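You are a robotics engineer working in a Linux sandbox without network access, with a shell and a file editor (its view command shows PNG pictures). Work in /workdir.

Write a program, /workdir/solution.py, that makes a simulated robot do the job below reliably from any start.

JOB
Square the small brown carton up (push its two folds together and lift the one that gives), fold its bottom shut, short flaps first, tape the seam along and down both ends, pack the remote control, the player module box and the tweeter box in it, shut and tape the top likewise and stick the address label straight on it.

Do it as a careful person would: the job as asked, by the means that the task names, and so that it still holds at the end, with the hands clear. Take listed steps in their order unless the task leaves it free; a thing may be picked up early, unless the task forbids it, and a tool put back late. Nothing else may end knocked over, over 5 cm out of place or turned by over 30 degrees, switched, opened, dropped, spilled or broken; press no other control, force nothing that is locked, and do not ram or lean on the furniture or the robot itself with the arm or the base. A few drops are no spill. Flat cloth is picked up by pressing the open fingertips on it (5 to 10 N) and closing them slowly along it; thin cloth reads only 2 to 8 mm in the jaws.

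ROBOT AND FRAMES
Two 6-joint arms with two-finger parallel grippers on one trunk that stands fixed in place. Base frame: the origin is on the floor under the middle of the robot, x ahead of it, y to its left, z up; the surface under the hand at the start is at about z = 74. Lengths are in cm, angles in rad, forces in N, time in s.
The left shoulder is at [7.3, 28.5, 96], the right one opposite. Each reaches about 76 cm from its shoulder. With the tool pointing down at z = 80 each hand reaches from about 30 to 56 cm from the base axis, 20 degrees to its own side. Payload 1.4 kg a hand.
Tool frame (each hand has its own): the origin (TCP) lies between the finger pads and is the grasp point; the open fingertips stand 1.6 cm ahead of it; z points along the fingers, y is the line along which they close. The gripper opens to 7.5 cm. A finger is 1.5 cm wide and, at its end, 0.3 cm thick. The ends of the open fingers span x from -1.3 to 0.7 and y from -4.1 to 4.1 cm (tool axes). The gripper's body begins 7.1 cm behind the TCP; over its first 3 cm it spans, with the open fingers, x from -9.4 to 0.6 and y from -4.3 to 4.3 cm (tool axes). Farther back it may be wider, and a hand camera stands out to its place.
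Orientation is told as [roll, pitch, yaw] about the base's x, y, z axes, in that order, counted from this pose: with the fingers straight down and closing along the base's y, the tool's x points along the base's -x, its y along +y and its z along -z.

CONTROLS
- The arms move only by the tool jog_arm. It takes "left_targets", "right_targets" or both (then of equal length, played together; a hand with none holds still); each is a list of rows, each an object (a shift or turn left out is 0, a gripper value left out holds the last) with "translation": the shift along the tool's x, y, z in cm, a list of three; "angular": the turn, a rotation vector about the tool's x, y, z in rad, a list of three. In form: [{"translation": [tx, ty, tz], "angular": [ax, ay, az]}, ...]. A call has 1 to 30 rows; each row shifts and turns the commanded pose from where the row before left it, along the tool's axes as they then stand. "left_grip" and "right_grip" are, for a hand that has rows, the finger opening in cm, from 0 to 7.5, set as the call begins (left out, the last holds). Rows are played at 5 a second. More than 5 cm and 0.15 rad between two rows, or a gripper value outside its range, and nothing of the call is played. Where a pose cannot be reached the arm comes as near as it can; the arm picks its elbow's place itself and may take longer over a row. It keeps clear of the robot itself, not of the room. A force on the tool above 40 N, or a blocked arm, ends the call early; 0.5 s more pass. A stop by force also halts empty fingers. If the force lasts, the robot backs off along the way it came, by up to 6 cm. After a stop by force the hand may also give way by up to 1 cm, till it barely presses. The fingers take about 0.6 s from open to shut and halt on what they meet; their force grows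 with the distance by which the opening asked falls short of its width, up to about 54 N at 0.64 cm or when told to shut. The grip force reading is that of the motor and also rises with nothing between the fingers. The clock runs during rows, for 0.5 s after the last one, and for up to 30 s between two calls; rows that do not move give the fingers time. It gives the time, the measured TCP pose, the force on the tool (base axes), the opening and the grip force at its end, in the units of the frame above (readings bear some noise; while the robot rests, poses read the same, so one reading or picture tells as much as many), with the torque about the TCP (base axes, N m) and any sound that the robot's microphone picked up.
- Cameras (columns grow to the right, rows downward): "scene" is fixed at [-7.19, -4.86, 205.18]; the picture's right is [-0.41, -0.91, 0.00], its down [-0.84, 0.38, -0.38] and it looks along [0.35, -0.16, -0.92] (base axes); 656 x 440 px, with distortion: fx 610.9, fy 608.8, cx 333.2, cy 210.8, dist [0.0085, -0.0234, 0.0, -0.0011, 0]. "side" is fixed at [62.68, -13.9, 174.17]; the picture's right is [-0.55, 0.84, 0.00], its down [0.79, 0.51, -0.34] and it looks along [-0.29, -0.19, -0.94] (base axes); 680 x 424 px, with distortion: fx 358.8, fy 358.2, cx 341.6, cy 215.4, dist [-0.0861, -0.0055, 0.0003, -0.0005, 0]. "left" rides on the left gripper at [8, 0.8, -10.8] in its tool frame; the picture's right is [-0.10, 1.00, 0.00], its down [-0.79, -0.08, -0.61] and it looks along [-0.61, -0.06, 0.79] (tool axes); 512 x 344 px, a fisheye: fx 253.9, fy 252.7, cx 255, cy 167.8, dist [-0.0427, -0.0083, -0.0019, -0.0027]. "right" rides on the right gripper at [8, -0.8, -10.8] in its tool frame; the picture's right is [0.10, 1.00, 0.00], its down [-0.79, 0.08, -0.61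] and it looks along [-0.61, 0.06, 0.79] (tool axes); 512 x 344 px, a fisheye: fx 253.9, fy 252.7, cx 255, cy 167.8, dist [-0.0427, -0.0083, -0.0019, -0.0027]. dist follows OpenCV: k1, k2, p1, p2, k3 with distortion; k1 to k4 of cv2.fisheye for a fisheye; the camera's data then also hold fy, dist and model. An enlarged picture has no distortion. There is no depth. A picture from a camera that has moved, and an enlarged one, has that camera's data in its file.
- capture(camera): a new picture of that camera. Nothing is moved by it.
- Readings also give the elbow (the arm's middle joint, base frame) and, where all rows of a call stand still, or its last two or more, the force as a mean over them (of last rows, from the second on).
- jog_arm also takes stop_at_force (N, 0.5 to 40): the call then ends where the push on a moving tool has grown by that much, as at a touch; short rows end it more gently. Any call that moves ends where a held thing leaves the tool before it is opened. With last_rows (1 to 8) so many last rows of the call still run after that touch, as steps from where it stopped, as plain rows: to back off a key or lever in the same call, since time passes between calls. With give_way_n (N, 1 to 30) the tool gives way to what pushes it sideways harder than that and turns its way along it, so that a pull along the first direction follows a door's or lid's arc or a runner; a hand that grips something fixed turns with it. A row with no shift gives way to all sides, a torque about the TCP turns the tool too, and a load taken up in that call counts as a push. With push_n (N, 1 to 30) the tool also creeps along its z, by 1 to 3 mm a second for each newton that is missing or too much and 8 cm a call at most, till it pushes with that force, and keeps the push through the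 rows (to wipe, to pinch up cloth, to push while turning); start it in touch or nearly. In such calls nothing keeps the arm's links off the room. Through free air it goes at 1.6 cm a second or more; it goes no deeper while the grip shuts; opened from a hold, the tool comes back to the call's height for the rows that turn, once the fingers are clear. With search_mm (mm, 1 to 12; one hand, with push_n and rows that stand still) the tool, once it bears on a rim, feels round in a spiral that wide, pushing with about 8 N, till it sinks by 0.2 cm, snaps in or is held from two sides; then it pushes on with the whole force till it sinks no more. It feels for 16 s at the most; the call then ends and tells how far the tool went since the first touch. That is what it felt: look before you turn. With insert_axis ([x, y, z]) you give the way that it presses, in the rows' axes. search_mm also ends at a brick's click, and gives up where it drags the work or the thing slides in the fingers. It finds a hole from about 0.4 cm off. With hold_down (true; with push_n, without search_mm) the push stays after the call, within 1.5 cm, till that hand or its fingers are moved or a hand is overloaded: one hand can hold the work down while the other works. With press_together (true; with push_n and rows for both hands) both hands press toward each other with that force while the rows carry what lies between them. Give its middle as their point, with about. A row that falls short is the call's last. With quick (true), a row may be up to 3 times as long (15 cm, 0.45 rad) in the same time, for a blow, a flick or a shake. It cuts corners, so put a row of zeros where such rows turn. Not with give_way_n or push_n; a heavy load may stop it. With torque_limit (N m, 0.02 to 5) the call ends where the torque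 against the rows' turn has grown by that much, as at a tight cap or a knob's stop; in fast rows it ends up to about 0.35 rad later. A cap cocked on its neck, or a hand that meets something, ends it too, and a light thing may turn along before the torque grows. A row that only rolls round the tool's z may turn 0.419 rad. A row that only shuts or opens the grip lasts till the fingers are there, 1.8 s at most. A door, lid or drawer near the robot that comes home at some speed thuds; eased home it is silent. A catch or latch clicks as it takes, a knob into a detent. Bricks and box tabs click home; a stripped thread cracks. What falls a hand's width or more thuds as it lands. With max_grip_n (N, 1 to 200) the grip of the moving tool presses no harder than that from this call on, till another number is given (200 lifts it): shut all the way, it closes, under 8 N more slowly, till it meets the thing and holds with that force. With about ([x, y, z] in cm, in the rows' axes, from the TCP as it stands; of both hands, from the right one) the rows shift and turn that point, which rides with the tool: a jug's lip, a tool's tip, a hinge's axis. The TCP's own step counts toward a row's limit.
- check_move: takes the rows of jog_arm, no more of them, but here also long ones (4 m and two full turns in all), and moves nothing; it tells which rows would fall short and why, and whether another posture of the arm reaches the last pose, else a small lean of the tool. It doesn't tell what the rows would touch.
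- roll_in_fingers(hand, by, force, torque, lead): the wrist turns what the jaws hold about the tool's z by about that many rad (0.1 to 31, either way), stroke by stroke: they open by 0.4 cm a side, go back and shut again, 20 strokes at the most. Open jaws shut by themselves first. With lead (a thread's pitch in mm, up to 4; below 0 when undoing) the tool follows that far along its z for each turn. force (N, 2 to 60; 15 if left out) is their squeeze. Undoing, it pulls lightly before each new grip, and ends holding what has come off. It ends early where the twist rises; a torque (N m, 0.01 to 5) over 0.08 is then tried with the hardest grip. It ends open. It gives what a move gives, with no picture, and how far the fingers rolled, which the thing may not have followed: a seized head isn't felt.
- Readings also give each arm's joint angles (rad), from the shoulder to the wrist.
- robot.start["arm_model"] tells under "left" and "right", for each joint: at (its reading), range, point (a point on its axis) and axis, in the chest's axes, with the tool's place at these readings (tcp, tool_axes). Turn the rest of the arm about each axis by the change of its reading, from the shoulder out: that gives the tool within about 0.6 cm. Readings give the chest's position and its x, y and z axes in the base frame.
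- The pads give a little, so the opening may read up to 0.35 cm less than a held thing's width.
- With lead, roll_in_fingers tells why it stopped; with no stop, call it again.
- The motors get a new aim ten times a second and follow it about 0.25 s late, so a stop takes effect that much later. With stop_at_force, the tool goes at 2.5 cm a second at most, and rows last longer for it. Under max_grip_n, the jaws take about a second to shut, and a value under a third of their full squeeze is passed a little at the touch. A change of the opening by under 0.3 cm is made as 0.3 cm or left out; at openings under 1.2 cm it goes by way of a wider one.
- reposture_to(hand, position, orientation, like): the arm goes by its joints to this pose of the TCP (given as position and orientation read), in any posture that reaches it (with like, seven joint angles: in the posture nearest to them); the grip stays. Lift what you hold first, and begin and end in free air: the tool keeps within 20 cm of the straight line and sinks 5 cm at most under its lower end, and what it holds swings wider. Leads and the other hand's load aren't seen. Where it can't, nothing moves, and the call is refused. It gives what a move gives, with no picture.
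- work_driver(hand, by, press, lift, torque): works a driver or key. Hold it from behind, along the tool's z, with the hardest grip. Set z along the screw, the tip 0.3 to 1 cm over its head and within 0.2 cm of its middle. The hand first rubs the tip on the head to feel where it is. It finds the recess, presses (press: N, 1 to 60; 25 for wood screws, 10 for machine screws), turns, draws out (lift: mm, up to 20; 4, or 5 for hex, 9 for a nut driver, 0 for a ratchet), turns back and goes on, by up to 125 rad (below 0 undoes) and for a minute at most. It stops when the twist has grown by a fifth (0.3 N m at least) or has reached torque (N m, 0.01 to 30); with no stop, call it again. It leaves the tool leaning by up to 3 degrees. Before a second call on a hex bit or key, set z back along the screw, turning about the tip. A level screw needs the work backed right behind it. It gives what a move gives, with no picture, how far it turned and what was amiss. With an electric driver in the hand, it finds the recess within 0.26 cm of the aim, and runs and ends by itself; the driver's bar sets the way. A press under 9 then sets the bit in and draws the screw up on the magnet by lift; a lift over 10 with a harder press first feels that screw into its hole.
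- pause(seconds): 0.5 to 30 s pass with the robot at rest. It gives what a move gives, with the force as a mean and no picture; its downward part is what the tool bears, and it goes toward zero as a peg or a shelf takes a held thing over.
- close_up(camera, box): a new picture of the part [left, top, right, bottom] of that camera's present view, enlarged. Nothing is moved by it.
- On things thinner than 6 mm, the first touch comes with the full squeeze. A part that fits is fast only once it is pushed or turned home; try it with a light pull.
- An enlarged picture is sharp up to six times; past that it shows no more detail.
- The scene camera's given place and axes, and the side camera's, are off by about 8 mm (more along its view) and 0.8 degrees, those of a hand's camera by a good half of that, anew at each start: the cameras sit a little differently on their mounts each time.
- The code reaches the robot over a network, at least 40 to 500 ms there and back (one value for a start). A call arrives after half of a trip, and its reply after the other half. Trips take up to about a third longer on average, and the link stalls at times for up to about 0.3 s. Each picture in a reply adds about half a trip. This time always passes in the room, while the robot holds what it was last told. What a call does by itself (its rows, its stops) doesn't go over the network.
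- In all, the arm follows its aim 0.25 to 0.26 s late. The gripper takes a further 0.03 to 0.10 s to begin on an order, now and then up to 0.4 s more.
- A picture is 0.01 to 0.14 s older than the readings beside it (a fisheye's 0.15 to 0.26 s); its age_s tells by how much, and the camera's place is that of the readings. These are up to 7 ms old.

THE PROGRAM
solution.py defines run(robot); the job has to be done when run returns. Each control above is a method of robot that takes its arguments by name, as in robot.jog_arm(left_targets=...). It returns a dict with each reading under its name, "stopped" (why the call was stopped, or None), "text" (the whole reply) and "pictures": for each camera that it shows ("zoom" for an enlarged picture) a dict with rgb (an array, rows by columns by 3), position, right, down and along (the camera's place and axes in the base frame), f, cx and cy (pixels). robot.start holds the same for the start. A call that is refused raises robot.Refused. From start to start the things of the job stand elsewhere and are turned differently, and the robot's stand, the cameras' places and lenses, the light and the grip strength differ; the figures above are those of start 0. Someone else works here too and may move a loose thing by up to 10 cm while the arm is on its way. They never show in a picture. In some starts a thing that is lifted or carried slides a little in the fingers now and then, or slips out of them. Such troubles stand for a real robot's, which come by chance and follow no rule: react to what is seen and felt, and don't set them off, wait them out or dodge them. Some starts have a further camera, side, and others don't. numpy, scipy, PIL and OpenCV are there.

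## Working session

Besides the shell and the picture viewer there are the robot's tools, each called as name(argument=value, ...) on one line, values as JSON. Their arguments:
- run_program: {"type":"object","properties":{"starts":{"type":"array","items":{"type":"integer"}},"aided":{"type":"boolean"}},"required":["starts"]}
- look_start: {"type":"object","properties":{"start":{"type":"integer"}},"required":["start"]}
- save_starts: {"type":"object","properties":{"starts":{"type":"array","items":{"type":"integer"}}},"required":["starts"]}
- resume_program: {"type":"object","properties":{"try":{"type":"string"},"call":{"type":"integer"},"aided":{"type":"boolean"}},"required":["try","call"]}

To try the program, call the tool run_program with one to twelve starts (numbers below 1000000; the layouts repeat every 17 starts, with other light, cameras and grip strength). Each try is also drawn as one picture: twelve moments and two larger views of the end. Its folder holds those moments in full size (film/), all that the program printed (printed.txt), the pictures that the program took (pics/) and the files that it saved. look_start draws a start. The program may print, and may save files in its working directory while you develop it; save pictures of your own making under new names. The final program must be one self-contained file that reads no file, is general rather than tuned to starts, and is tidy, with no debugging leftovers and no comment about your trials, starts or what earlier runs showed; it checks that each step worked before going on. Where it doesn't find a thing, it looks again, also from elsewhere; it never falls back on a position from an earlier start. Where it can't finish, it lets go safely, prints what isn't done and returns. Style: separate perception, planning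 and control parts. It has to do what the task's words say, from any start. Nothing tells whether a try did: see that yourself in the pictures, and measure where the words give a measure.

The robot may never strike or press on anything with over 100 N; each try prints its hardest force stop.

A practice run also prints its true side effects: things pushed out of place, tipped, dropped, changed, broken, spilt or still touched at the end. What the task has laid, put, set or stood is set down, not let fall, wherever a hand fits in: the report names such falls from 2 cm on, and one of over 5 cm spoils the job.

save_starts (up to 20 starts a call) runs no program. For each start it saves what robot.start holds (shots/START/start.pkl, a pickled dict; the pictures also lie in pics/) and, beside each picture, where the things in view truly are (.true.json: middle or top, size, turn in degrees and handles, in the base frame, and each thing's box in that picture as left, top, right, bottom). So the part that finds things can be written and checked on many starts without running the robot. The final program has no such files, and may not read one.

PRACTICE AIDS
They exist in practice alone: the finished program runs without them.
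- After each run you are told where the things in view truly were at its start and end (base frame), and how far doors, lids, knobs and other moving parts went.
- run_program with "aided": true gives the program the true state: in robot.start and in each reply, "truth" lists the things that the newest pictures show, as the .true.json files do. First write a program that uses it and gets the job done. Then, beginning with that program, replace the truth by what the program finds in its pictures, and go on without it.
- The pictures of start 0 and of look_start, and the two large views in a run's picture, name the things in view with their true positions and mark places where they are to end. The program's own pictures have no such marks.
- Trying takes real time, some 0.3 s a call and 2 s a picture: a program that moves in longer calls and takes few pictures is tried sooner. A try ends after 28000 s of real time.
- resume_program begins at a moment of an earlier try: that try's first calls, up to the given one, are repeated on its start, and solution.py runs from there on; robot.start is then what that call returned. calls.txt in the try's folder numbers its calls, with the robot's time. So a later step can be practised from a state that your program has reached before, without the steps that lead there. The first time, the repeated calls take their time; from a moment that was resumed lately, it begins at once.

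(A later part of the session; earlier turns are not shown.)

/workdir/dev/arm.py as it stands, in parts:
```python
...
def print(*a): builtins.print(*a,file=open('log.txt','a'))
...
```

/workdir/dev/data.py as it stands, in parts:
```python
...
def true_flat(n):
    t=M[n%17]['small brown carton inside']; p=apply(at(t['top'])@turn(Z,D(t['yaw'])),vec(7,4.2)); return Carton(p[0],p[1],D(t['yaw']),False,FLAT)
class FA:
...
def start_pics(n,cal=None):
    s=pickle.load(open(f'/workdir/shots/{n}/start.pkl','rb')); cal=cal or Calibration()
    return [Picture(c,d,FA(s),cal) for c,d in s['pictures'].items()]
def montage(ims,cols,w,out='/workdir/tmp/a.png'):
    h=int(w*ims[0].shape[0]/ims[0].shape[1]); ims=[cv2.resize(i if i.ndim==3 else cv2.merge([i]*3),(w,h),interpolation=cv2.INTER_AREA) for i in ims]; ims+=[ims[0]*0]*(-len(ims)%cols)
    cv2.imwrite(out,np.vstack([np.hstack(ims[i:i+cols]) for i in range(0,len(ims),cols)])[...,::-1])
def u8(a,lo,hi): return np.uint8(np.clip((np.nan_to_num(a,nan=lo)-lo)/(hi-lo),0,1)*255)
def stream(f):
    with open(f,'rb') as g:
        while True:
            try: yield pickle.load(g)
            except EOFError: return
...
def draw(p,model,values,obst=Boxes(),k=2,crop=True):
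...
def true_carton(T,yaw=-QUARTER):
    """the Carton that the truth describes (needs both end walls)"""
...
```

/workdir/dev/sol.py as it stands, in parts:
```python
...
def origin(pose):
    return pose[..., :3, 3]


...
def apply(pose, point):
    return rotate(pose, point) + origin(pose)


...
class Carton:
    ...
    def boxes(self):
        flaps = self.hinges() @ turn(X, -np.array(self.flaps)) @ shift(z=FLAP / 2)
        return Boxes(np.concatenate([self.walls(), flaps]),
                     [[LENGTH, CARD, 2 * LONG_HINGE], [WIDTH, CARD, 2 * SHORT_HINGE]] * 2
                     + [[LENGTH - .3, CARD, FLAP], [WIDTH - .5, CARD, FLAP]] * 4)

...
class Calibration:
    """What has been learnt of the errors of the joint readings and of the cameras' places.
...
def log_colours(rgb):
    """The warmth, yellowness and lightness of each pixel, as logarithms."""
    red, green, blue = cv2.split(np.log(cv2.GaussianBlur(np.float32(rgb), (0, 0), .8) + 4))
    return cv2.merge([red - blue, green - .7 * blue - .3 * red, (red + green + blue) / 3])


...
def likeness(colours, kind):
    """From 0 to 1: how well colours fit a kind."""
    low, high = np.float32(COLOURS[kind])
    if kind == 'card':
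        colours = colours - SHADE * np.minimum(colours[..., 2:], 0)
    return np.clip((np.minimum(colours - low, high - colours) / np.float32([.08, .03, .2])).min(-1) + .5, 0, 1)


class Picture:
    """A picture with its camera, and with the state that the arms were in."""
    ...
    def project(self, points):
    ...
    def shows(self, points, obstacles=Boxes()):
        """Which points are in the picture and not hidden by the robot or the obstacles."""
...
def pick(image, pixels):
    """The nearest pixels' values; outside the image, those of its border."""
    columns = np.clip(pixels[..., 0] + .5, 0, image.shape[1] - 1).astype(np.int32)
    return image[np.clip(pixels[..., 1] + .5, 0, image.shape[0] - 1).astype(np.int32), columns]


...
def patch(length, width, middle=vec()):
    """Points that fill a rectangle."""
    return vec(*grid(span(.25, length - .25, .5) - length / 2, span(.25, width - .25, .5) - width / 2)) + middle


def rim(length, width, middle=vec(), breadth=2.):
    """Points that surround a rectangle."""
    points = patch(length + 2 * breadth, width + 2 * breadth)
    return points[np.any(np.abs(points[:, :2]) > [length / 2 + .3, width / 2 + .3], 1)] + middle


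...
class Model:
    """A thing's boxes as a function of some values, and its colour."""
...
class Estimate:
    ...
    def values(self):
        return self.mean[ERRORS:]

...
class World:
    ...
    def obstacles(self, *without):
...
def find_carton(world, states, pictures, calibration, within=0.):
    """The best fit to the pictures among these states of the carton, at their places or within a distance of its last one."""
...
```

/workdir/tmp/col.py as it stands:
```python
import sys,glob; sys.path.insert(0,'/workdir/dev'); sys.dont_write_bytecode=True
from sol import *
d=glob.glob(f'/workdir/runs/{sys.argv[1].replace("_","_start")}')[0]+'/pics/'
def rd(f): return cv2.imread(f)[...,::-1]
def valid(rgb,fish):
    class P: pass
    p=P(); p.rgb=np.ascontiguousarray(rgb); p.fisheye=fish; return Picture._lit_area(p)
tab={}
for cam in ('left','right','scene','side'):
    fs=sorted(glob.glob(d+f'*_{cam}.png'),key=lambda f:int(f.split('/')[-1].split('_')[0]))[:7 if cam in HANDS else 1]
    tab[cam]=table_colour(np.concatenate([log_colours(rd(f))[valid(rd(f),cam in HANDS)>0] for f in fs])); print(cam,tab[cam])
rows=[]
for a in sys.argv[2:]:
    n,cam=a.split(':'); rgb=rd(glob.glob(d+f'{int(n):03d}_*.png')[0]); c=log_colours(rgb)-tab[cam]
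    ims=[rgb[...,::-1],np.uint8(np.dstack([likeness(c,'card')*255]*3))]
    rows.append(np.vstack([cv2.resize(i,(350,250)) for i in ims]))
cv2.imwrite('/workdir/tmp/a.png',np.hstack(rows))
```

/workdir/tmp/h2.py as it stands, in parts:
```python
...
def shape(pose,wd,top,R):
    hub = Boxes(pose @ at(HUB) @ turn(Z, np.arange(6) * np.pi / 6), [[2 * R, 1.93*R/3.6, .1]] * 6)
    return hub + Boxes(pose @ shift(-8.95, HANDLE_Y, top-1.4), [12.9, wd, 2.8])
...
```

View /workdir/tmp/a.png

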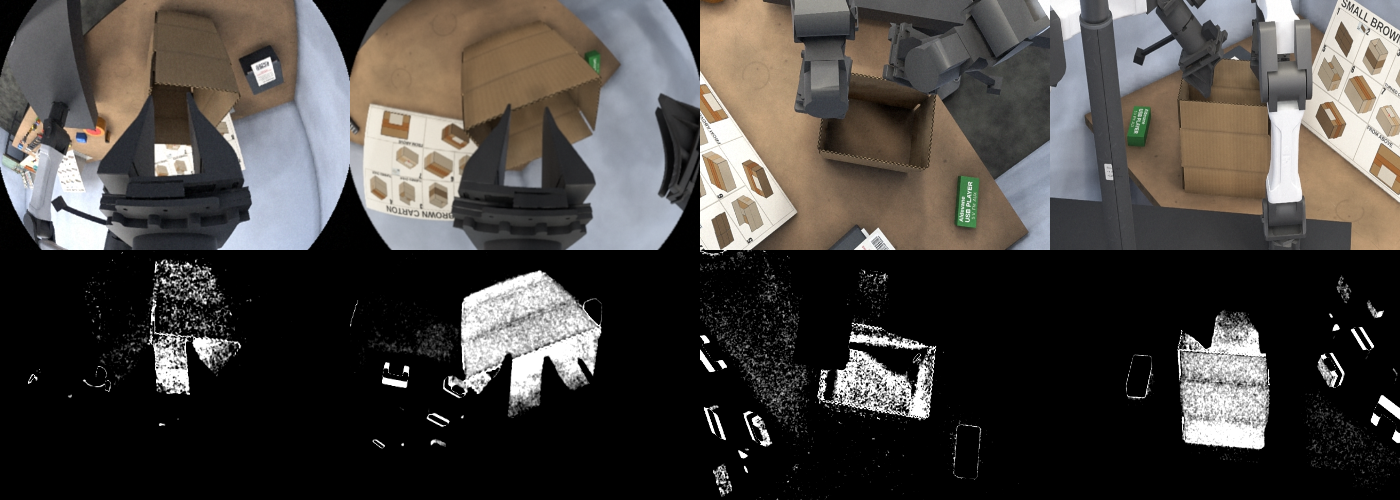

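```bash
cd /workdir && cat >> tmp/col.py <<'EOF'
np.set_printoptions(precision=3,suppress=True)
def at_(n,cam,pts):
    rgb=rd(glob.glob(d+f'{n:03d}_*.png')[0]); c=log_colours(rgb)-tab[cam]; H,W=c.shape[:2]
    for nm,(x,y) in pts.items():
        x=int(x/350*W); y=int(y/250*H); p=c[y-4:y+5,x-4:x+5].reshape(-1,3); print(n,nm,p.mean(0),p.std(0))
at_(204,'left',{'wall':(185,50),'wall2':(185,25),'wall3':(190,72),'tableL':(130,50),'tableR':(240,45),'inside':(175,130)})
at_(206,'right',{'wall':(170,60),'tableL':(80,50),'table2':(90,85)})
at_(201,'scene',{'in':(170,145),'in2':(200,110),'table':(100,110),'table2':(200,200)})
EOF
python3 tmp/col.py 079_103 204:left | tail -14; grep -n "def taking" -B22 -A16 src/d2_plans.py; sed -n 1,60p dev/data.py | cut -c1-220
```

```text
side [0.43652654 0.11417019 4.9404335 ]
204 wall [-0.036  0.01  -0.33 ] [0.015 0.012 0.022]
204 wall2 [-0.004  0.009 -0.362] [0.013 0.009 0.031]
204 wall3 [-0.033  0.007 -0.276] [0.013 0.011 0.02 ]
204 tableL [ 0.017 -0.002  0.072] [0.01  0.009 0.023]
204 tableR [ 0.009 -0.007 -0.087] [0.011 0.009 0.026]
204 inside [ 0.043  0.017 -0.754] [0.018 0.014 0.047]
206 wall [ 0.081  0.04  -0.057] [0.004 0.002 0.006]
206 tableL [0.008 0.008 0.055] [0.005 0.003 0.022]
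206 table2 [0.031 0.02  0.146] [0.003 0.002 0.008]
201 in [ 0.092  0.023 -0.494] [0.013 0.01  0.024]
201 in2 [ 0.221  0.029 -2.425] [0.099 0.052 0.291]
201 table [-0.36  -0.093 -0.324] [0.074 0.019 0.18 ]
201 table2 [-0.006 -0.014 -0.213] [0.012 0.009 0.016]
352-    grip = inverse(held @ GUN_LYING)
353-    wall, roller = LENGTH / 2 + CARD + ROLLER_RADIUS, apply(inverse(grip), ROLLER)
354-
355-    def gun(along, height, force=vec(), share=0.):
356-        pose = carton.top @ shift(along, 0, height) @ turn(Y, upright + share * (trailing - upright)) @ turn(X, QUARTER)
357-        return pushing(pose @ at(-ROLLER) @ grip, rotate(carton.foot, force), roller)
358-
359-    down = vec(-1.5, 0, -11)
360-    return {RIGHT: Ways(HANDLE_WIDTH, -3 * abs(upright - 1.5) - abs(trailing - 1.3), carton.boxes(),
361-                        borne=(apply(inverse(grip), GUN_BALANCE), GUN_WEIGHT * Z),
362-                        ready=[gun(wall + 3, -6)], touch=[gun(wall, -6), gun(wall, -6, -6.5 * X)],
363-                        climb=[gun(wall, -1.5, vec(-6.5, 0, 1)), gun(wall - .3, -1, -2 * X), gun(wall - .3, 1, vec(-1.5, 0, 2)),
364-                               gun(10, 2.3, Z), gun(landing, 2.3)],
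365-                        press=[gun(landing, ROLLER_RADIUS - .5), gun(landing, ROLLER_RADIUS, vec(-1, 0, -11)), gun(4, ROLLER_RADIUS, down)],
366-                        roll=[gun(-4, ROLLER_RADIUS, down, 1)],
367-                        cut=[gun(-4, ROLLER_RADIUS, -X, 1), gun(-4.5, 11, share=1)])}
368-
369-
370-# =============================================================================
371-# Planning: what the hands do to the other things
372-# =============================================================================
373-
374:def taking_gun(place):
375-    """The right hand lifts the gun by its handle."""
376-    tilt = GUN_TILT + span(-.1, .1, .1)
377-    grips = place @ GUN_LYING @ gun_grip(tilt)
378-    return {RIGHT: Ways(5, -5 * abs(tilt - GUN_TILT), ready=[raised(grips, 7)], lower=[grips], lift=[raised(grips, 8)])}
379-
380-
381-def laying(hand, load, place):
382-    """The hand sets its load down, just as it holds it."""
383-    pose = place[None] @ inverse(load.pose)
384-    return {hand: Ways(5, 0, ready=[raised(pose, 6)], leave=[raised(pose, 6)],
385-                       set_down=[raised(pose, 1), pushing(pose, -load.weight * Z, apply(load.pose, load.balance))])}
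386-
387-
388-def shifting_gun(place, goal):
389-    """The right hand slides and turns the gun on the table by the knob on its hub."""
390-    yaw, tilt = grid(span(-3, 3, .4), [0, .15, .3])
--
404-    """The right hand drags the fallen gun, and tips it so far that it topples into the goal's way of resting.
405-
406-    It grips what is uppermost, the roll or the side plate, or else the handle.
407-    """
408-    rest, shares, (first, last) = rest_of(GUN, place), span(.2, 1, .2), (footing(GUN, pose) for pose in (place, goal))
409-    tipped = blend(inverse(first) @ place @ GUN_LYING, inverse(last) @ goal @ GUN_LYING, shares * (.87 if rest == HUB_DOWN else .6))
410-    balls = place_balls(tipped, GUN_BALLS)
411-    guns = [place @ GUN_LYING, *blend(first, last, shares) @ raised(tipped, .6 - (balls[..., 2] - balls[..., 3]).min(-1))]
412-    roll, top = {ROLLER_UP: (QUARTER, vec(3.2, -3.4)), ROLLER_DOWN: (-QUARTER, vec(3.7, 5.2))}.get(rest, (np.pi, vec(-3.4, -.55, -2.7)))
413-    handle, yaw, slant = grid([0, 1], [0, np.pi], span(0, 1, .2))
414-    grips = (at(np.where(handle[:, None], vec(-9.5 - 2 * np.cos(yaw), HANDLE_Y, -.55), top)) @ turn(X, roll)
415-             @ turn(Y, .4 * ((yaw > 0) | (handle == 0) & (rest != HUB_DOWN)) - slant) @ posture(yaw) @ shift(z=-.3))
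416-    poses, swept = [gun @ grips for gun in guns], place_balls(np.array(guns[2:]), GUN_BALLS).reshape(-1, 4)[:, :3]
417-    return {RIGHT: Ways(WIDE_OPEN, -2 * abs(slant - .3) - abs(handle - (rest == HUB_DOWN)), swept=swept, slack=CLOSE_SLACK,
418-                        ready=[poses[0] @ shift(z=-6)], lower=poses[:1], slide=poses, leave=[raised(poses[-1] @ shift(z=-4.5), 1)])}
419-
420-
421-def goods_grip(name, yaw=0., tilt=0., lean=0., short=0.):
422-    """The tool's pose, in the frame of a thing's foot, that holds it across its width, so far short of its middle."""
423-    return turn(Z, yaw) @ touch(vec(-short, 0, max(GOODS[name][0][2] - 1.9, .2) + 2 * abs(lean)), Z, posture(0, tilt, lean), TIP * Z)
424-
425-
426:def taking(name, liking, grips, **more):
427-    return Ways(min(GOODS[name][0][1] + 2.4, WIDE_OPEN), liking, slack=np.minimum(FINGER_SLACK, 2) + .5,
428-                ready=[raised(grips, 3) @ shift(z=-4)], lower=[grips], lift=[raised(grips, 4) @ shift(z=-2)], **more)
429-
430-
431-def packing_grip(name, yaw=0.):
432-    """A grip near one end and with the camera raised, in which the hand fits into the carton."""
433-    return goods_grip(name, yaw, -.3, short=max(GOODS[name][0][0] / 2 - 3.5, .8))
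434-
435-
436-def grasping(place, hand, name):
437-    """The hand takes a thing to pack it."""
438-    return {hand: taking(name, 0, footing(name, place) @ packing_grip(name, symmetries(name)))}
439-
440-
441-def carrying(hand, name, place, goal, avoid=Boxes()):
442-    """The hand takes a thing, at a slant if need be, and sets it down elsewhere."""
import sys,pickle,json,glob,time,os; sys.path.insert(0,'/workdir/dev'); sys.dont_write_bytecode=True
from sol import *
np.set_printoptions(precision=2,suppress=True,linewidth=200)
D=np.radians
M=pickle.load(open('/workdir/tmp/M.pkl','rb'))
def tpose(t): return at(t['centre'])@turn(Z,D(t['yaw']))
def true_flat(n):
    t=M[n%17]['small brown carton inside']; p=apply(at(t['top'])@turn(Z,D(t['yaw'])),vec(7,4.2)); return Carton(p[0],p[1],D(t['yaw']),False,FLAT)
class FA:
    def __init__(s,r,loads=None,bent=None): s.readings=r; s.l=loads or {}; s.b=bent
    def bent(s,h): return s.b[h] if s.b else read_joints(s.readings,h)
    def opening(s,h): return s.readings[h+'_grip_width']
    def load_balls(s,h): return s.l.get(h)
def start_pics(n,cal=None):
    s=pickle.load(open(f'/workdir/shots/{n}/start.pkl','rb')); cal=cal or Calibration()
    return [Picture(c,d,FA(s),cal) for c,d in s['pictures'].items()]
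def montage(ims,cols,w,out='/workdir/tmp/a.png'):
    h=int(w*ims[0].shape[0]/ims[0].shape[1]); ims=[cv2.resize(i if i.ndim==3 else cv2.merge([i]*3),(w,h),interpolation=cv2.INTER_AREA) for i in ims]; ims+=[ims[0]*0]*(-len(ims)%cols)
    cv2.imwrite(out,np.vstack([np.hstack(ims[i:i+cols]) for i in range(0,len(ims),cols)])[...,::-1])
def u8(a,lo,hi): return np.uint8(np.clip((np.nan_to_num(a,nan=lo)-lo)/(hi-lo),0,1)*255)
def stream(f):
    with open(f,'rb') as g:
        while True:
            try: yield pickle.load(g)
            except EOFError: return
def load_obs(run,cal=None,keep=lambda o:True):
    cal=cal or Calibration(); out=[]
    for o in stream(f'/workdir/runs/{run}/obs.pkl'):
        if not keep(o): continue
        o['data']['rgb']=cv2.imdecode(o['data']['rgb'],1); p=Picture(o['camera'],o['data'],FA(o['readings'],o['loads'],o.get('bent')),cal); p.n=o['n']; p.truth=o['truth']; p.fresh=o['fresh']; p.step=o['step']; p.zoomed='
    return out,cal
def draw(p,model,values,obst=Boxes(),k=2,crop=True):
    o=Outline(p,model,model.boxes(*values),obst); im=cv2.resize(p.rgb,None,fx=k,fy=k,interpolation=cv2.INTER_CUBIC)
    if len(o.pixels)<5: return im
    off,st=o.edges(7)
    for q,n,f,s,ou,w in zip(o.pixels,o.normals,off,st,o.outer,o.weights):
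        sup=(s/w*np.exp(-f**2/8)).max(); cv2.circle(im,tuple(np.int32(((q+.5)*k-.5)*4)),5,(0,255,0 if ou else 255) if sup>.4 else (255,0,0 if ou else 255),-1,cv2.LINE_AA,2)
    if crop:
        lo,hi=o.pixels.min(0)*k,o.pixels.max(0)*k; c=(lo+hi)/2; r=max((hi-lo)[0]/2/1.3,(hi-lo)[1]/2)+15
        im=cv2.getRectSubPix(im,(int(2.6*r),int(2*r)),tuple(map(float,c)))
    return im
FLATM=Model(lambda x,y,yaw:Carton(x,y,yaw,shear=FLAT).boxes(),'card')
def true_cal(ps,n,cal):
    T=true_flat(n); tv=np.array([T.x,T.y,T.yaw]); use=[p for p in ps if p.zoomed][-2:]+[p for p in ps if p.camera in HANDS][2:12]
    c0=Calibration()
    for h in HANDS: find_mount(c0,[p for p in ps if p.camera==h][:6])
    prior=e=Estimate.guess(c0,tv,[.05,.05,.005])
    for p in use:
        f=fit(FLATM,[p],e)
        if f.support>.4: e=f
    e=fit(FLATM,use,prior,start=e.mean); cal.errors=e.mean[:ERRORS]; cal.certainty=leading(e.certainty,ERRORS)
    for p in ps:
        if p not in use: p.place(cal)
    return e,use
def wire(im,p,boxes,k=1,col=(0,255,0)):
    for P,s in zip(boxes.poses,boxes.sizes):
        for a in range(3):
            for u,v in product((-.5,.5),repeat=2):
                q=np.zeros((30,3)); q[:,a]=np.linspace(-.5,.5,30); q[:,(a+1)%3]=u; q[:,(a+2)%3]=v; w=apply(P,q*s); w=w[unit(w-origin(p.pose))@p.pose[:3,2]>.35]
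                if len(w)>1: cv2.polylines(im,[np.int32(p.project(w)*k)],False,col,1,cv2.LINE_AA)
```

```bash
cd /workdir && cat > tmp/sup.py <<'EOF'
import sys; sys.path.insert(0,'/workdir/dev')
from data import *
for d in sorted(glob.glob('/workdir/runs/07[478]_*/fits.pkl')):
    F=list(stream(d)); s=np.array([f[8] for f in F]); i=np.argsort(s)[:3]
    print(d.split('/')[-2].replace('start',''),len(s),np.percentile(s,[5,25,50]),' '.join(f'{F[k][0]}{F[k][1]}:{s[k]:.2f}' for k in i))
EOF
python3 tmp/sup.py; du -sh runs/078_start75; df -h /workdir | tail -1; sed -n 60,100p dev/data.py | cut -c1-200
```

```text
074_15 46 [0.5  0.54 0.62] 426seal2:0.49 417seal2:0.49 179seal1:0.50
074_51 90 [0.5  0.56 0.63] 186seal1:0.43 200seal1:0.49 408about1:0.49
074_52 93 [0.45 0.51 0.57] 155seal1:0.42 193seal1:0.44 392seal2:0.45
074_54 89 [0.52 0.6  0.63] 234seal1:0.48 240seal1:0.49 211seal1:0.51
074_56 148 [0.39 0.53 0.6 ] 987seal3:0.13 1123seal3:0.15 1436seal4:0.15
074_57 14 [0.64 0.64 0.64] 200survey:0.63 167survey:0.64 134survey:0.64
074_58 100 [0.51 0.58 0.61] 309seal1:0.47 920about2:0.49 915about2:0.51
074_59 91 [0.49 0.55 0.59] 927seal4:0.46 824about2:0.47 771seal3:0.47
074_64 84 [0.57 0.62 0.65] 178seal1:0.52 820about2:0.56 139seal1:0.57
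074_65 91 [0.52 0.6  0.63] 739seal3:0.46 1010label:0.50 217seal1:0.51
074_66 80 [0.41 0.49 0.55] 485seal2:0.38 485seal2:0.38 371seal1:0.39
074_67 98 [0.53 0.57 0.62] 484up2:0.17 170up1:0.46 176seal1:0.48
077_15 110 [0.48 0.57 0.61] 215up1:0.43 215up1:0.44 221seal1:0.44
077_55 84 [0.5  0.57 0.63] 229seal1:0.47 881seal4:0.49 759seal3:0.49
077_56 90 [0.44 0.52 0.58] 184seal1:0.37 184seal1:0.39 193seal1:0.43
077_57 94 [0.37 0.53 0.58] 899seal4:0.32 899seal4:0.32 787seal3:0.34
077_62 109 [0.36 0.45 0.54] 202seal1:0.22 151seal1:0.32 185seal1:0.33
077_63 84 [0.46 0.6  0.65] 863seal4:0.43 752seal3:0.43 761seal3:0.43
077_66 98 [0.42 0.5  0.56] 204seal1:0.40 389seal1:0.40 204seal1:0.40
077_70 97 [0.61 0.67 0.7 ] 804seal3:0.09 175seal1:0.59 166seal1:0.59
077_75 63 [0.32 0.42 0.57] 543up2:0.16 526up2:0.31 515up2:0.32
077_77 90 [0.57 0.62 0.66] 916seal4:0.46 968label:0.54 255seal1:0.56
077_78 84 [0.51 0.6  0.63] 816about2:0.47 931label:0.50 187seal1:0.51
077_81 87 [0.58 0.63 0.67] 737seal3:0.49 201seal1:0.55 245seal1:0.56
078_68 86 [0.57 0.64 0.67] 896seal4:0.52 276seal1:0.52 952label:0.53
078_69 84 [0.47 0.55 0.61] 152seal1:0.40 656seal3:0.45 190seal1:0.47
078_71 86 [0.54 0.6  0.65] 210seal1:0.47 216seal1:0.51 758seal3:0.53
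078_73 85 [0.5  0.55 0.61] 161seal1:0.47 178seal1:0.47 411seal2:0.48
078_74 148 [0.27 0.38 0.43] 530seal2:0.21 530seal2:0.21 2survey:0.22
078_75 93 [0.45 0.53 0.57] 194seal1:0.42 194seal1:0.43 156up1:0.43
078_76 104 [0.46 0.54 0.57] 215square:0.25 215square:0.25 511seal2:0.39
078_79 84 [0.54 0.61 0.66] 166seal1:0.48 157seal1:0.49 206seal1:0.52
078_82 89 [0.52 0.61 0.65] 876seal4:0.46 415seal2:0.50 285seal1:0.51
078_83 90 [0.45 0.53 0.59] 918seal4:0.40 308seal1:0.43 281seal1:0.44
078_84 84 [0.52 0.59 0.63] 166seal1:0.47 160up1:0.48 224seal1:0.48
078_92 105 [0.5  0.59 0.62] 1016about2:0.46 1003about2:0.48 509about1:0.49
634M	runs/078_start75
/dev/vda        252G   57G   25G  71% /
                if len(w)>1: cv2.polylines(im,[np.int32(p.project(w)*k)],False,col,1,cv2.LINE_AA)
    return im
def plan_view(w,extra=(),title='',k=3):
    im=np.full((120*k,150*k,3),255,np.uint8); px=lambda P:np.int32(np.c_[(55-P[:,1])*k,(92-P[:,0])*k])
    cv2.fillPoly(im,[px(apply(w.table,np.array([[0,0,0],[200,0,0],[200,w.depth,0],[0,w.depth,0]])))],(240,228,210))
    def box(B,col,t=-1):
        for P,s in zip(B.poses,B.sizes):
            h=cv2.convexHull(px(apply(P,np.array(list(product((-.5,.5),repeat=3)))*s))); cv2.drawContours(im,[h],-1,col,t)
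    if w.carton: box(w.carton.boxes(),(205,170,110))
    for nme,p in w.places.items(): box(bulk(nme,p),{'le':(180,180,180),'ta':(220,40,40),'la':(60,60,90),'re':(0,0,0),'pl':(0,160,0),'tw':(0,0,230)}[nme[:2]])
    box(TRUNK,(90,90,90),1)
    for B,col in extra: box(B,col,1)
    cv2.putText(im,str(title),(5,20),0,.6,(0,0,0),2); return im
def true_carton(T,yaw=-QUARTER):
    """the Carton that the truth describes (needs both end walls)"""
    c=lambda k:np.array(T['C '+k]['centre']); sh=D(T['C right wall']['now'])
    z=unit(np.array(T['C right wall']['axis'])); d=c('right wall')-c('left wall'); d=unit(d-z*(d@z))
    x=rotate(turn(z,np.arctan2(CARD*np.cos(sh),20+CARD*np.sin(sh))),d); m=(c('right wall')+c('left wall'))/2
    names=[f'{w} {e}' for e in('top','bottom') for w in('front','right','back','left')]
    up=abs(z[2])>.7; want=vec(np.cos(yaw),np.sin(yaw),0)
    if x@want<0: x=-x; names=[names[i] for i in(2,3,0,1,6,7,4,5)]
    if (z[2] if up else np.cross(z,x)[2])<0: z=-z; sh=np.pi-sh; names=[names[i] for i in(6,5,4,7,2,1,0,3)]
    y=np.cross(z,x); fl=[0.]*8
    for k,t in T.items():
        if k.endswith('flap'):
            p=np.array(t['pivot'])-m; a,b=p@x/10,p@y/7
            fl[4*int(p@z<0)+((1 if a>0 else 3) if abs(a)>abs(b) else (2 if b>0 else 0))]=D(t['now'])
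    return Carton(m[0],m[1],np.arctan2(x[1],x[0]),up,sh,tuple(fl))
def why(ways,cal=None,obst=Boxes(),numbers=None):
    """which limit binds on the best way"""
    cal=cal or Calibration(); n,room=(numbers,0) if numbers else choose(cal,ways,obst); print('room %.1f'%room,n)
    for h,k in n.items():
        w=ways[h]; P=w.poses[k]; q,r=cal.arm(h).solve(P); g=clearances(cal.arm(h).balls(q,w.opening,w.load),obst+w.avoid,None,w.slack)
        names=[s for s,a in w.stages.items() for _ in a]
        for i,s in enumerate(names): print(h[0],s[:6].ljust(6),origin(P[i]).round(0),'z',P[i][:3,2].round(1),'q',q[i].round(1),'reach %.1f gap %.1f@%d'%(r[i],g[i].min(),g[i].argmin()))
        if len(w.swept): print('swept %.1f'%(obst+TRUNK).gap(w.swept).min(),'liking %.1f'%w.liking[k])
def flapset(keep=lambda r:True):
    for r in stream('/workdir/tmp/flapset.pkl'):
        if not keep(r): continue
        run,n,step,world,cal,c,t,sup,O,poses=r
        P=[Picture(o['camera'],{**o['data'],'rgb':cv2.imdecode(o['data']['rgb'],1)},FA(o['readings'],o['loads'],o.get('bent')),cal) for o in O]
```

```bash
cd /workdir && du -sh runs | tail -1; for d in runs/0[3-6]?_* runs/07[0-3]_*; do rm -rf $d/pics; done; df -h /workdir | tail -1
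cat > dev/fitset.py <<'EOF'
"""sample carton fits (with pictures) from harness runs -> tmp/fitset.pkl"""
import sys; sys.path.insert(0,'/workdir/dev')
from data import *
rng=np.random.default_rng(0)
with open('/workdir/tmp/fitset.pkl','ab') as out:
  for pat in sys.argv[1:]:
    for d in sorted(glob.glob(f'/workdir/runs/{pat}*/fits.pkl')):
        run=d.split('/')[-2]; F=[f for f in stream(d) if f[1]!='survey']
        if len(F)<8: continue
        s=np.array([f[8] for f in F]); keep=list(np.argsort(s)[:3])+list(rng.choice(len(F),4 if np.median(s)>.55 else 12,replace=False))
        F=list({F[k][0]:F[k] for k in keep}.values()); need={n for f in F for n in f[2]}
        O={o['n']:o for o in stream(f'/workdir/runs/{run}/obs.pkl') if o['n'] in need}
        for n,step,ns,state,anyw,world,cal,c,sup,o in F:
            obs=[O[k] for k in ns]; fresh=[x for x in obs if 'C right wall' in x['fresh'] and 'C left wall' in x['fresh']]
            if not fresh: continue
            try: t=true_carton({k:fresh[-1]['truth'][k] for k in fresh[-1]['fresh']},state.yaw)
            except Exception as e: continue
            pickle.dump((run,n,step,state,world,cal,c,t,sup,obs),out)
EOF
rm -f tmp/fitset.pkl; python3 dev/fitset.py 077 078 074_start66 074_start52; ls -la tmp/fitset.pkl
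cat >> dev/data.py <<'EOF'
def fitset(keep=lambda r:True):
    for r in stream('/workdir/tmp/fitset.pkl'):
        if not keep(r): continue
        run,n,step,state,world,cal,c,t,sup,O=r
        yield run,n,step,state,world,cal,c,t,sup,[Picture(o['camera'],{**o['data'],'rgb':cv2.imdecode(o['data']['rgb'],1)},FA(o['readings'],o['loads'],o.get('bent')),cal) for o in O]
EOF
cat > tmp/fv.py <<'EOF'
import sys; sys.path.insert(0,'/workdir/dev')
from data import *
ims=[];k=0
for run,n,step,state,world,cal,c,t,sup,P in fitset(lambda r:r[0].endswith(sys.argv[1].replace('_','_start')) and r[8]<float(sys.argv[2])):
    c,e=find_carton(world,[state],P,cal); print(run,n,step,sup,e.support,[p.camera for p in P],(origin(c.foot)-origin(t.foot))[:2]); k+=1
    P=(P*4)[:4]
    ims+=[draw(p,Model(lambda:c.boxes(),'card',.3),[],world.obstacles('carton'),crop=False) for p in P]+[u8(likeness(p.colours,'card'),0,1) for p in P]
    if k==2: break
print(cal.table_colours)
montage(ims,4,370)
EOF
python3 tmp/fv.py 078_74 .3
```

```text
55G	runs
/dev/vda        252G   48G   34G  59% /
-rw-r--r-- 1 agent agent 233728859 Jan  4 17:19 tmp/fitset.pkl
078_start74 530 seal2 0.21389720005152982 0.21389720005152982 ['left', 'scene', 'side'] [-0.29 -0.19]
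078_start74 1145 seal4 0.22932265843923555 0.2324753554671725 ['left', 'scene', 'side'] [-0.26 -0.17]
{'scene': array([0.45, 0.08, 4.41], dtype=float32), 'right': array([0.5 , 0.1 , 4.45], dtype=float32), 'left': array([0.48, 0.1 , 4.39], dtype=float32), 'side': array([0.67, 0.05, 3.87], dtype=float32)}
```

View /workdir/tmp/a.png

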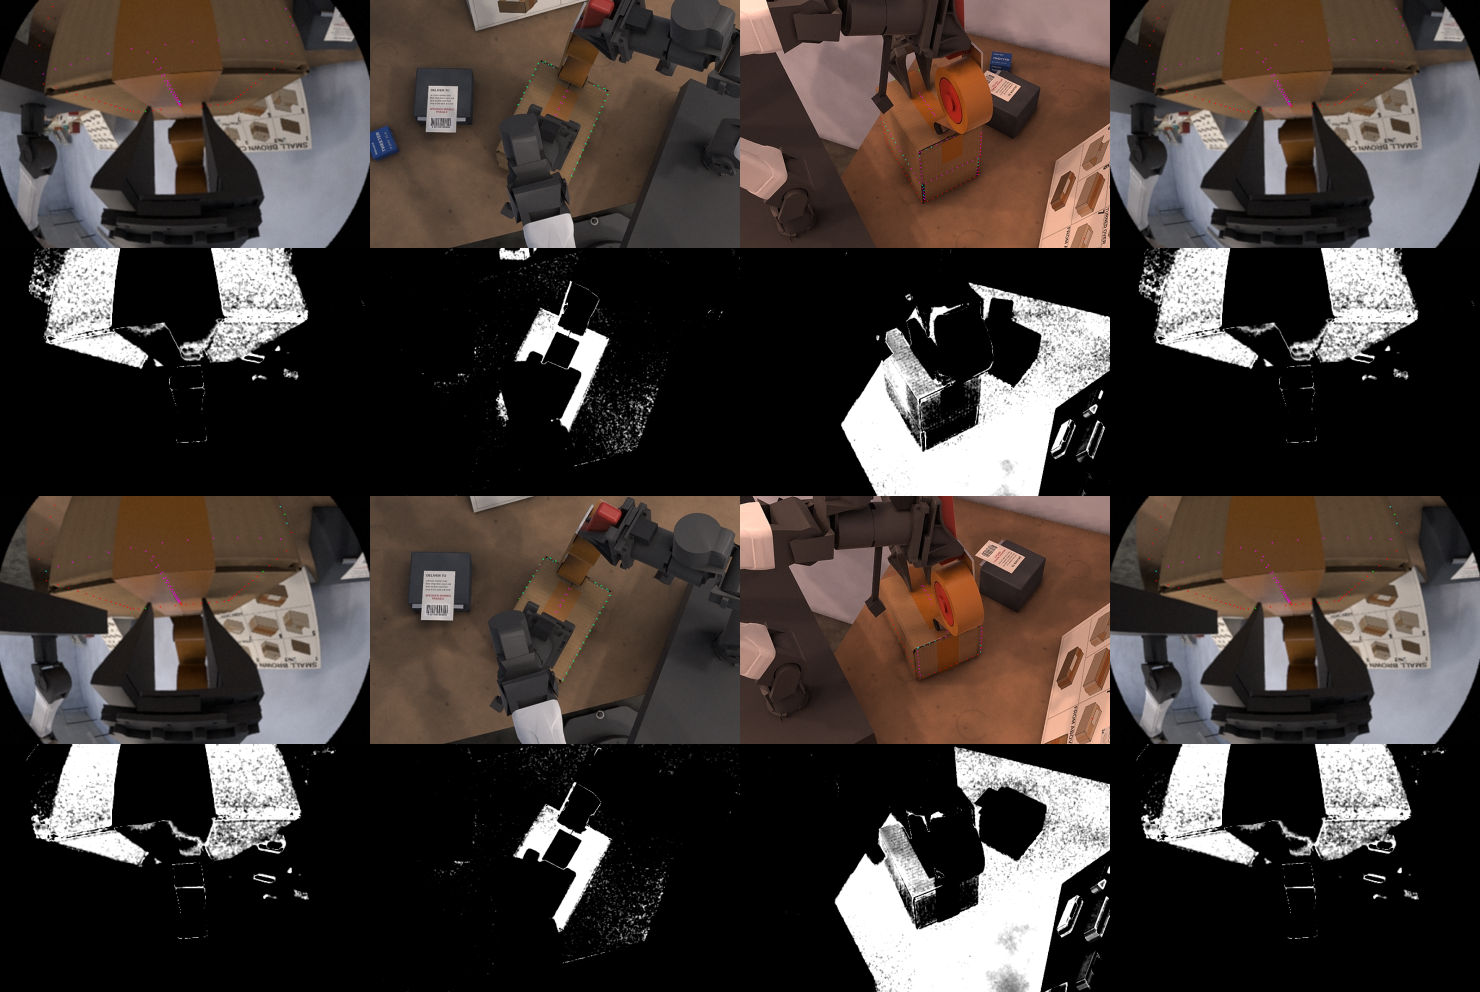

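```bash
cd /workdir && cat src/c2_search.py; ls shots | wc -l
```

```text
# =============================================================================
# Perception: searching the table for things by their colours and shapes
# =============================================================================

MAP_X, MAP_Y = span(-20, 100, 1), span(-100, 60, 1)
MAP = vec(MAP_X[:, None], MAP_Y, TABLE_Z)


class Overview:
    """Pictures merged into maps of 1 cm cells, as seen from straight above."""

    def __init__(self, pictures, obstacles=Boxes()):
        self.pictures, self.obstacles = pictures, obstacles
        self.layers = {}

    def layer(self, height):
        """Each picture's colours at a height above the table, and where it shows any."""
        if height not in self.layers:
            points = MAP + height * Z
            self.layers[height] = (np.array([pick(p.colours, p.project(points)) for p in self.pictures]),
                                   np.array([p.shows(points, self.obstacles) for p in self.pictures]))
        return self.layers[height]

    def evidence(self, kind, height):
        """From -1 to 1: whether this colour is seen at this height; 0 where nothing is seen."""
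        colours, shown = self.layer(height)
        return np.float32(((2 * likeness(colours, kind) - 1) * shown).sum(0) / (shown.sum(0) + .2))

    def match(self, pattern, yaws, allowed=True):
        """Where a pattern fits best, as x, y and yaw, and how well, from -1 to 1.

        A pattern is a list of patches: colour, height, points in the plane, weight.
        """
        maps = [self.evidence(kind, height) for kind, height, _, _ in pattern]
        reach = int(max(norm(points).max() for _, _, points, _ in pattern)) + 1
        scores = np.zeros((len(yaws),) + MAP.shape[:2], np.float32)
        for score, yaw in zip(scores, yaws):
            for evidence, (_, _, points, weight) in zip(maps, pattern):
                kernel = np.zeros((2 * reach + 1,) * 2, np.float32)
                cells = np.rint(rotate(turn(Z, yaw), points)).astype(int) + reach
                np.add.at(kernel, (cells[:, 0], cells[:, 1]), weight / len(points))
                score += cv2.filter2D(evidence, -1, kernel, borderType=cv2.BORDER_CONSTANT)
        scores = np.where(allowed, scores / sum(abs(patch[3]) for patch in pattern), -1)
        turned, row, column = peak(scores)
        return np.array([MAP_X[row], MAP_Y[column], yaws[turned]]), scores.max()

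    def table(self):
        """The table's near left corner, with x along its near edge, and its depth."""
        colours, shown = self.layer(0)
        brown = ndimage.binary_opening(((likeness(colours, 'brown') > .5) & shown).any(0), np.ones((3, 3)))
        votes = np.where(brown, 1., -.8 * shown.any(0)).ravel()
        best = -np.inf, None, None
        for yaw in np.radians(span(-165, -60, 1.5)):
            along, deep = np.rint(rotate(turn(Z, -yaw), MAP)).reshape(-1, 3).T[:2].astype(int) + 150
            cells = np.bincount(along * 300 + deep, votes, 300 * 300).reshape(300, 300)
            sums = cells[::-1].cumsum(0)[::-1].cumsum(1)
            gains = sums - np.minimum.accumulate(sums, 1)
            left, back = peak(gains)
            if gains.max() > best[0]:
                front = np.argmin(sums[left, :back + 1])
                best = gains.max(), on_table(0, 0, yaw) @ shift(left - 150.5, front - 149.5), back - front
        return best[1:]


def patch(length, width, middle=vec()):
    """Points that fill a rectangle."""
    return vec(*grid(span(.25, length - .25, .5) - length / 2, span(.25, width - .25, .5) - width / 2)) + middle


def rim(length, width, middle=vec(), breadth=2.):
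    """Points that surround a rectangle."""
    points = patch(length + 2 * breadth, width + 2 * breadth)
    return points[np.any(np.abs(points[:, :2]) > [length / 2 + .3, width / 2 + .3], 1)] + middle


def ring(inner, outer, middle):
    points = patch(2 * outer, 2 * outer)
    return points[(norm(points) > inner) & (norm(points) < outer)] + middle * [1, 1, 0]


def goods_pattern(colour, length, width, height):
    return [(colour, round(height), patch(length, width), 1), (colour, round(height), rim(length, width), -1)]


def carton_pattern(carton):
    if carton.shear < .2:
        return [('card', 1, patch(34, 23.6), 1), ('card', 1, rim(34, 23.6, breadth=3), -.7)]
    points = apply(inverse(carton.foot), carton.boxes().rim_points())
    (length, width, top), middle = np.ptp(points, axis=0), (points.min(0) + points.max(0)) * [.5, .5, 0]
    return [('card', height, points, weight) for height in (1, round(top / 2), round(top) - 1)
            for points, weight in ((patch(length - 2, width - 2, middle), 1), (rim(length + 2, width + 2, middle, 3), -1))]


def gun_pattern(rest):
    """The red handle with nothing red beside it, the roller, and what faces up: the red hub, the side plate or the roll."""
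    pose, handle, hub = RESTS[GUN][rest] @ GUN_LYING, vec(span(-14.5, -6, .5), HANDLE_Y, -.55), ring(0, HUB_RADIUS - .3, HUB)
    aside, plate, roll = 3.5 * pose[1, :3], patch(10, 4, vec(1, -.5, -2.7)), ring(4.2, 5.2, HUB)
    parts = [('red', handle, 1.2), ('red', np.concatenate([handle + aside, handle - aside, handle[:4] - 3.5 * X]), -.6),
             ('brown', ROLLER + vec(*grid([-1, 0], [0], [-1, 0, 1])), -.4)]
    parts += {HUB_UP: [('red', hub + HUB * Z, 1.1), ('red', roll + HUB * Z, -.4)],
              HUB_DOWN: [('red', hub[hub[:, 1] > 2.6] - HUB * Z, .5), ('brown', plate, -.5), ('tape', plate, -.5)],
              }.get(rest, [('tape', roll[apply(pose, roll)[:, 2] > 7], 1.5)])
    return [(kind, height, apply(pose, points[level]) * [1, 1, 0], weight * level.mean()) for kind, points, weight in parts
            for height in range(1, 16, 2) if (level := apply(pose, points)[:, 2] // 2 == height // 2).any()]


LABEL_PATTERN = [('white', LABEL_Z, patch(*LABEL[:2]), 1), ('white', LABEL_Z, rim(*LABEL[:2]), -.5),
                 ('dark', LABEL_Z, np.concatenate([patch(10, 2, vec(3.5, 4.5)), patch(10, 2, vec(3.5, -4.5)),
                                                   patch(3, 7, vec(7))]), 1)]
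LEAFLET_PATTERN = ([('white', z, patch(42, 1, vec(0, z * np.tan(LEAFLET_LEAN))), .5) for z in (1, 12, 24)]
                   + [('white', z, np.concatenate([patch(3, 1, vec(x, z * np.tan(LEAFLET_LEAN))) for x in (-23, 23)]), -.1)
                      for z in (1, 12, 24)]
                   + [('brown', 0, patch(42, 2, vec(0, -2)), .4)])
51
```

save_starts(starts=[74,62,103,106,200,201,202,203,204,205,206,207,208,209,210,211,212,213,214,215])

```text
shots/74: start.pkl, pics/000_scene.true.json, pics/000_right.true.json, pics/000_left.true.json, pics/000_side.true.json
shots/62: start.pkl, pics/000_scene.true.json, pics/000_right.true.json, pics/000_left.true.json, pics/000_side.true.json
shots/103: start.pkl, pics/000_scene.true.json, pics/000_right.true.json, pics/000_left.true.json, pics/000_side.true.json
shots/106: start.pkl, pics/000_scene.true.json, pics/000_right.true.json, pics/000_left.true.json, pics/000_side.true.json
shots/200: start.pkl, pics/000_scene.true.json, pics/000_right.true.json, pics/000_left.true.json, pics/000_side.true.json
shots/201: start.pkl, pics/000_scene.true.json, pics/000_right.true.json, pics/000_left.true.json, pics/000_side.true.json
shots/202: start.pkl, pics/000_scene.true.json, pics/000_right.true.json, pics/000_left.true.json, pics/000_side.true.json
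shots/203: start.pkl, pics/000_scene.true.json, pics/000_right.true.json, pics/000_left.true.json, pics/000_side.true.json
shots/204: start.pkl, pics/000_scene.true.json, pics/000_right.true.json, pics/000_left.true.json, pics/000_side.true.json
shots/205: start.pkl, pics/000_scene.true.json, pics/000_right.true.json, pics/000_left.true.json, pics/000_side.true.json
shots/206: start.pkl, pics/000_scene.true.json, pics/000_right.true.json, pics/000_left.true.json, pics/000_side.true.json
shots/207: start.pkl, pics/000_scene.true.json, pics/000_right.true.json, pics/000_left.true.json, pics/000_side.true.json
shots/208: start.pkl, pics/000_scene.true.json, pics/000_right.true.json, pics/000_left.true.json, pics/000_side.true.json
shots/209: start.pkl, pics/000_scene.true.json, pics/000_right.true.json, pics/000_left.true.json, pics/000_side.true.json
shots/210: start.pkl, pics/000_scene.true.json, pics/000_right.true.json, pics/000_left.true.json, pics/000_side.true.json
shots/211: start.pkl, pics/000_scene.true.json, pics/000_right.true.json, pics/000_left.true.json, pics/000_side.true.json
shots/212: start.pkl, pics/000_scene.true.json, pics/000_right.true.json, pics/000_left.true.json, pics/000_side.true.json
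shots/213: start.pkl, pics/000_scene.true.json, pics/000_right.true.json, pics/000_left.true.json, pics/000_side.true.json
shots/214: start.pkl, pics/000_scene.true.json, pics/000_right.true.json, pics/000_left.true.json, pics/000_side.true.json
shots/215: start.pkl, pics/000_scene.true.json, pics/000_right.true.json, pics/000_left.true.json, pics/000_side.true.json
```

```bash
cd /workdir && cat > tmp/tc.py <<'EOF'
import sys; sys.path.insert(0,'/workdir/dev')
from data import *
R=[]
for n in sorted(map(int,os.listdir('/workdir/shots'))):
    cal=Calibration(); P=start_pics(n,cal); c=true_flat(n)
    pts=apply(c.foot,rim(38,28,breadth=5)); cp=apply(c.foot,patch(30,20,Z))
    for p in P:
        L=log_colours(p.rgb); a=pick(L,p.project(pts[p.shows(pts)])); b=pick(L,p.project(cp[p.shows(cp)]))
        if len(a)<300 or len(b)<200: continue
        b=np.median(b,0); a=a[np.all(abs(a[:,:2]-b[:2]+[.1,.06])<[.15,.05],1)]
        if len(a)<100: continue
        a=np.median(a,0); e=cal.table_colours[p.camera]-a; R.append((p.camera,*a,*(b-a),*e))
        if abs(e[0])>.04 or abs(e[1])>.015 or abs(e[2])>.25: print(n,p.camera,a,b-a,e)
for cam in ('scene','side','left','right'):
    A=np.array([r[1:] for r in R if r[0]==cam]); print(cam,len(A)); np.set_printoptions(precision=3); print(np.percentile(A,[0,10,50,90,100],axis=0))
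EOF
python3 tmp/tc.py
```

```text
0 scene [0.41 0.1  4.47] [0.12 0.06 0.16] [0.01 0.01 0.33]
3 scene [0.43 0.09 4.38] [0.13 0.06 0.18] [0.01 0.   0.3 ]
7 scene [0.39 0.08 4.46] [0.09 0.06 0.02] [-0.01  0.    0.29]
9 left [0.52 0.13 4.9 ] [ 0.1   0.06 -0.01] [-0.01 -0.01 -0.35]
12 left [0.44 0.07 4.56] [0.11 0.06 0.06] [-0.03 -0.01 -0.31]
15 scene [0.4  0.07 4.39] [0.1  0.06 0.16] [0.01 0.01 0.49]
15 side [0.34 0.05 4.28] [0.11 0.06 0.2 ] [0.02 0.01 0.6 ]
22 side [0.5  0.14 4.44] [0.09 0.05 0.12] [0.02 0.   0.27]
24 scene [0.42 0.08 4.44] [ 0.09  0.05 -0.02] [0.   0.   0.29]
25 side [0.37 0.09 4.6 ] [0.08 0.05 0.11] [-0.02  0.    0.26]
26 left [0.53 0.1  4.42] [0.1  0.06 0.04] [-0.02 -0.01 -0.28]
26 side [0.46 0.09 4.37] [0.11 0.07 0.14] [-0.01  0.    0.27]
28 side [0.36 0.07 4.53] [0.11 0.06 0.14] [0.   0.   0.34]
29 left [0.49 0.1  4.75] [0.1  0.07 0.06] [-0.02 -0.01 -0.32]
32 side [0.42 0.09 4.26] [0.11 0.06 0.15] [0.   0.   0.46]
36 left [0.35 0.08 4.51] [ 0.12  0.06 -0.11] [-0.01 -0.   -0.3 ]
41 scene [0.39 0.08 4.38] [ 0.09  0.05 -0.02] [0.   0.   0.31]
43 left [0.4  0.09 4.88] [0.1  0.06 0.01] [-0.02 -0.01 -0.33]
43 side [0.44 0.1  4.48] [0.11 0.06 0.13] [0.   0.   0.28]
45 scene [0.42 0.1  4.58] [0.12 0.06 0.14] [0.01 0.01 0.28]
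74 side [0.81 0.11 4.47] [0.09 0.06 0.16] [-0.14 -0.06 -0.6 ]
206 scene [0.32 0.06 4.41] [0.11 0.06 0.08] [0.02 0.01 0.28]
211 scene [0.52 0.1  4.83] [0.09 0.06 0.04] [-0.03 -0.    0.3 ]
213 left [0.52 0.11 4.87] [ 0.1   0.06 -0.02] [-0.01 -0.01 -0.33]
scene 71
[[ 0.258  0.044  4.367  0.07   0.048 -0.019 -0.029 -0.008 -0.181]
 [ 0.331  0.063  4.418  0.088  0.053  0.014 -0.017 -0.004 -0.111]
 [ 0.434  0.092  4.543  0.105  0.061  0.099 -0.003  0.001  0.032]
 [ 0.521  0.12   4.749  0.119  0.068  0.184  0.011  0.007  0.281]
 [ 0.575  0.134  4.844  0.13   0.071  0.235  0.027  0.01   0.488]]
side 70
[[ 0.313  0.051  4.264  0.072  0.048 -0.14  -0.145 -0.059 -0.597]
 [ 0.35   0.069  4.44   0.081  0.054 -0.07  -0.016 -0.004 -0.103]
 [ 0.43   0.093  4.587  0.105  0.06   0.063 -0.005  0.001  0.019]
 [ 0.508  0.116  4.749  0.118  0.065  0.161  0.003  0.004  0.246]
 [ 0.813  0.144  5.049  0.123  0.072  0.221  0.017  0.011  0.598]]
left 71
[[ 0.234  0.046  4.313  0.07   0.046 -0.119 -0.038 -0.012 -0.349]
 [ 0.358  0.069  4.43   0.082  0.051 -0.054 -0.022 -0.009 -0.234]
 [ 0.44   0.096  4.621  0.092  0.057  0.062 -0.015 -0.006 -0.104]
 [ 0.526  0.119  4.783  0.106  0.064  0.127 -0.005 -0.001 -0.034]
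 [ 0.562  0.147  4.914  0.12   0.067  0.293  0.011  0.005  0.069]]
right 71
[[ 0.273  0.039  4.229  0.083  0.052 -0.099 -0.014 -0.004 -0.142]
 [ 0.364  0.069  4.424  0.087  0.054  0.01  -0.007 -0.002 -0.086]
 [ 0.453  0.095  4.602  0.095  0.058  0.082 -0.001 -0.    -0.024]
 [ 0.524  0.122  4.763  0.103  0.062  0.184  0.003  0.002  0.017]
 [ 0.608  0.141  4.961  0.109  0.068  0.259  0.007  0.004  0.08 ]]
```

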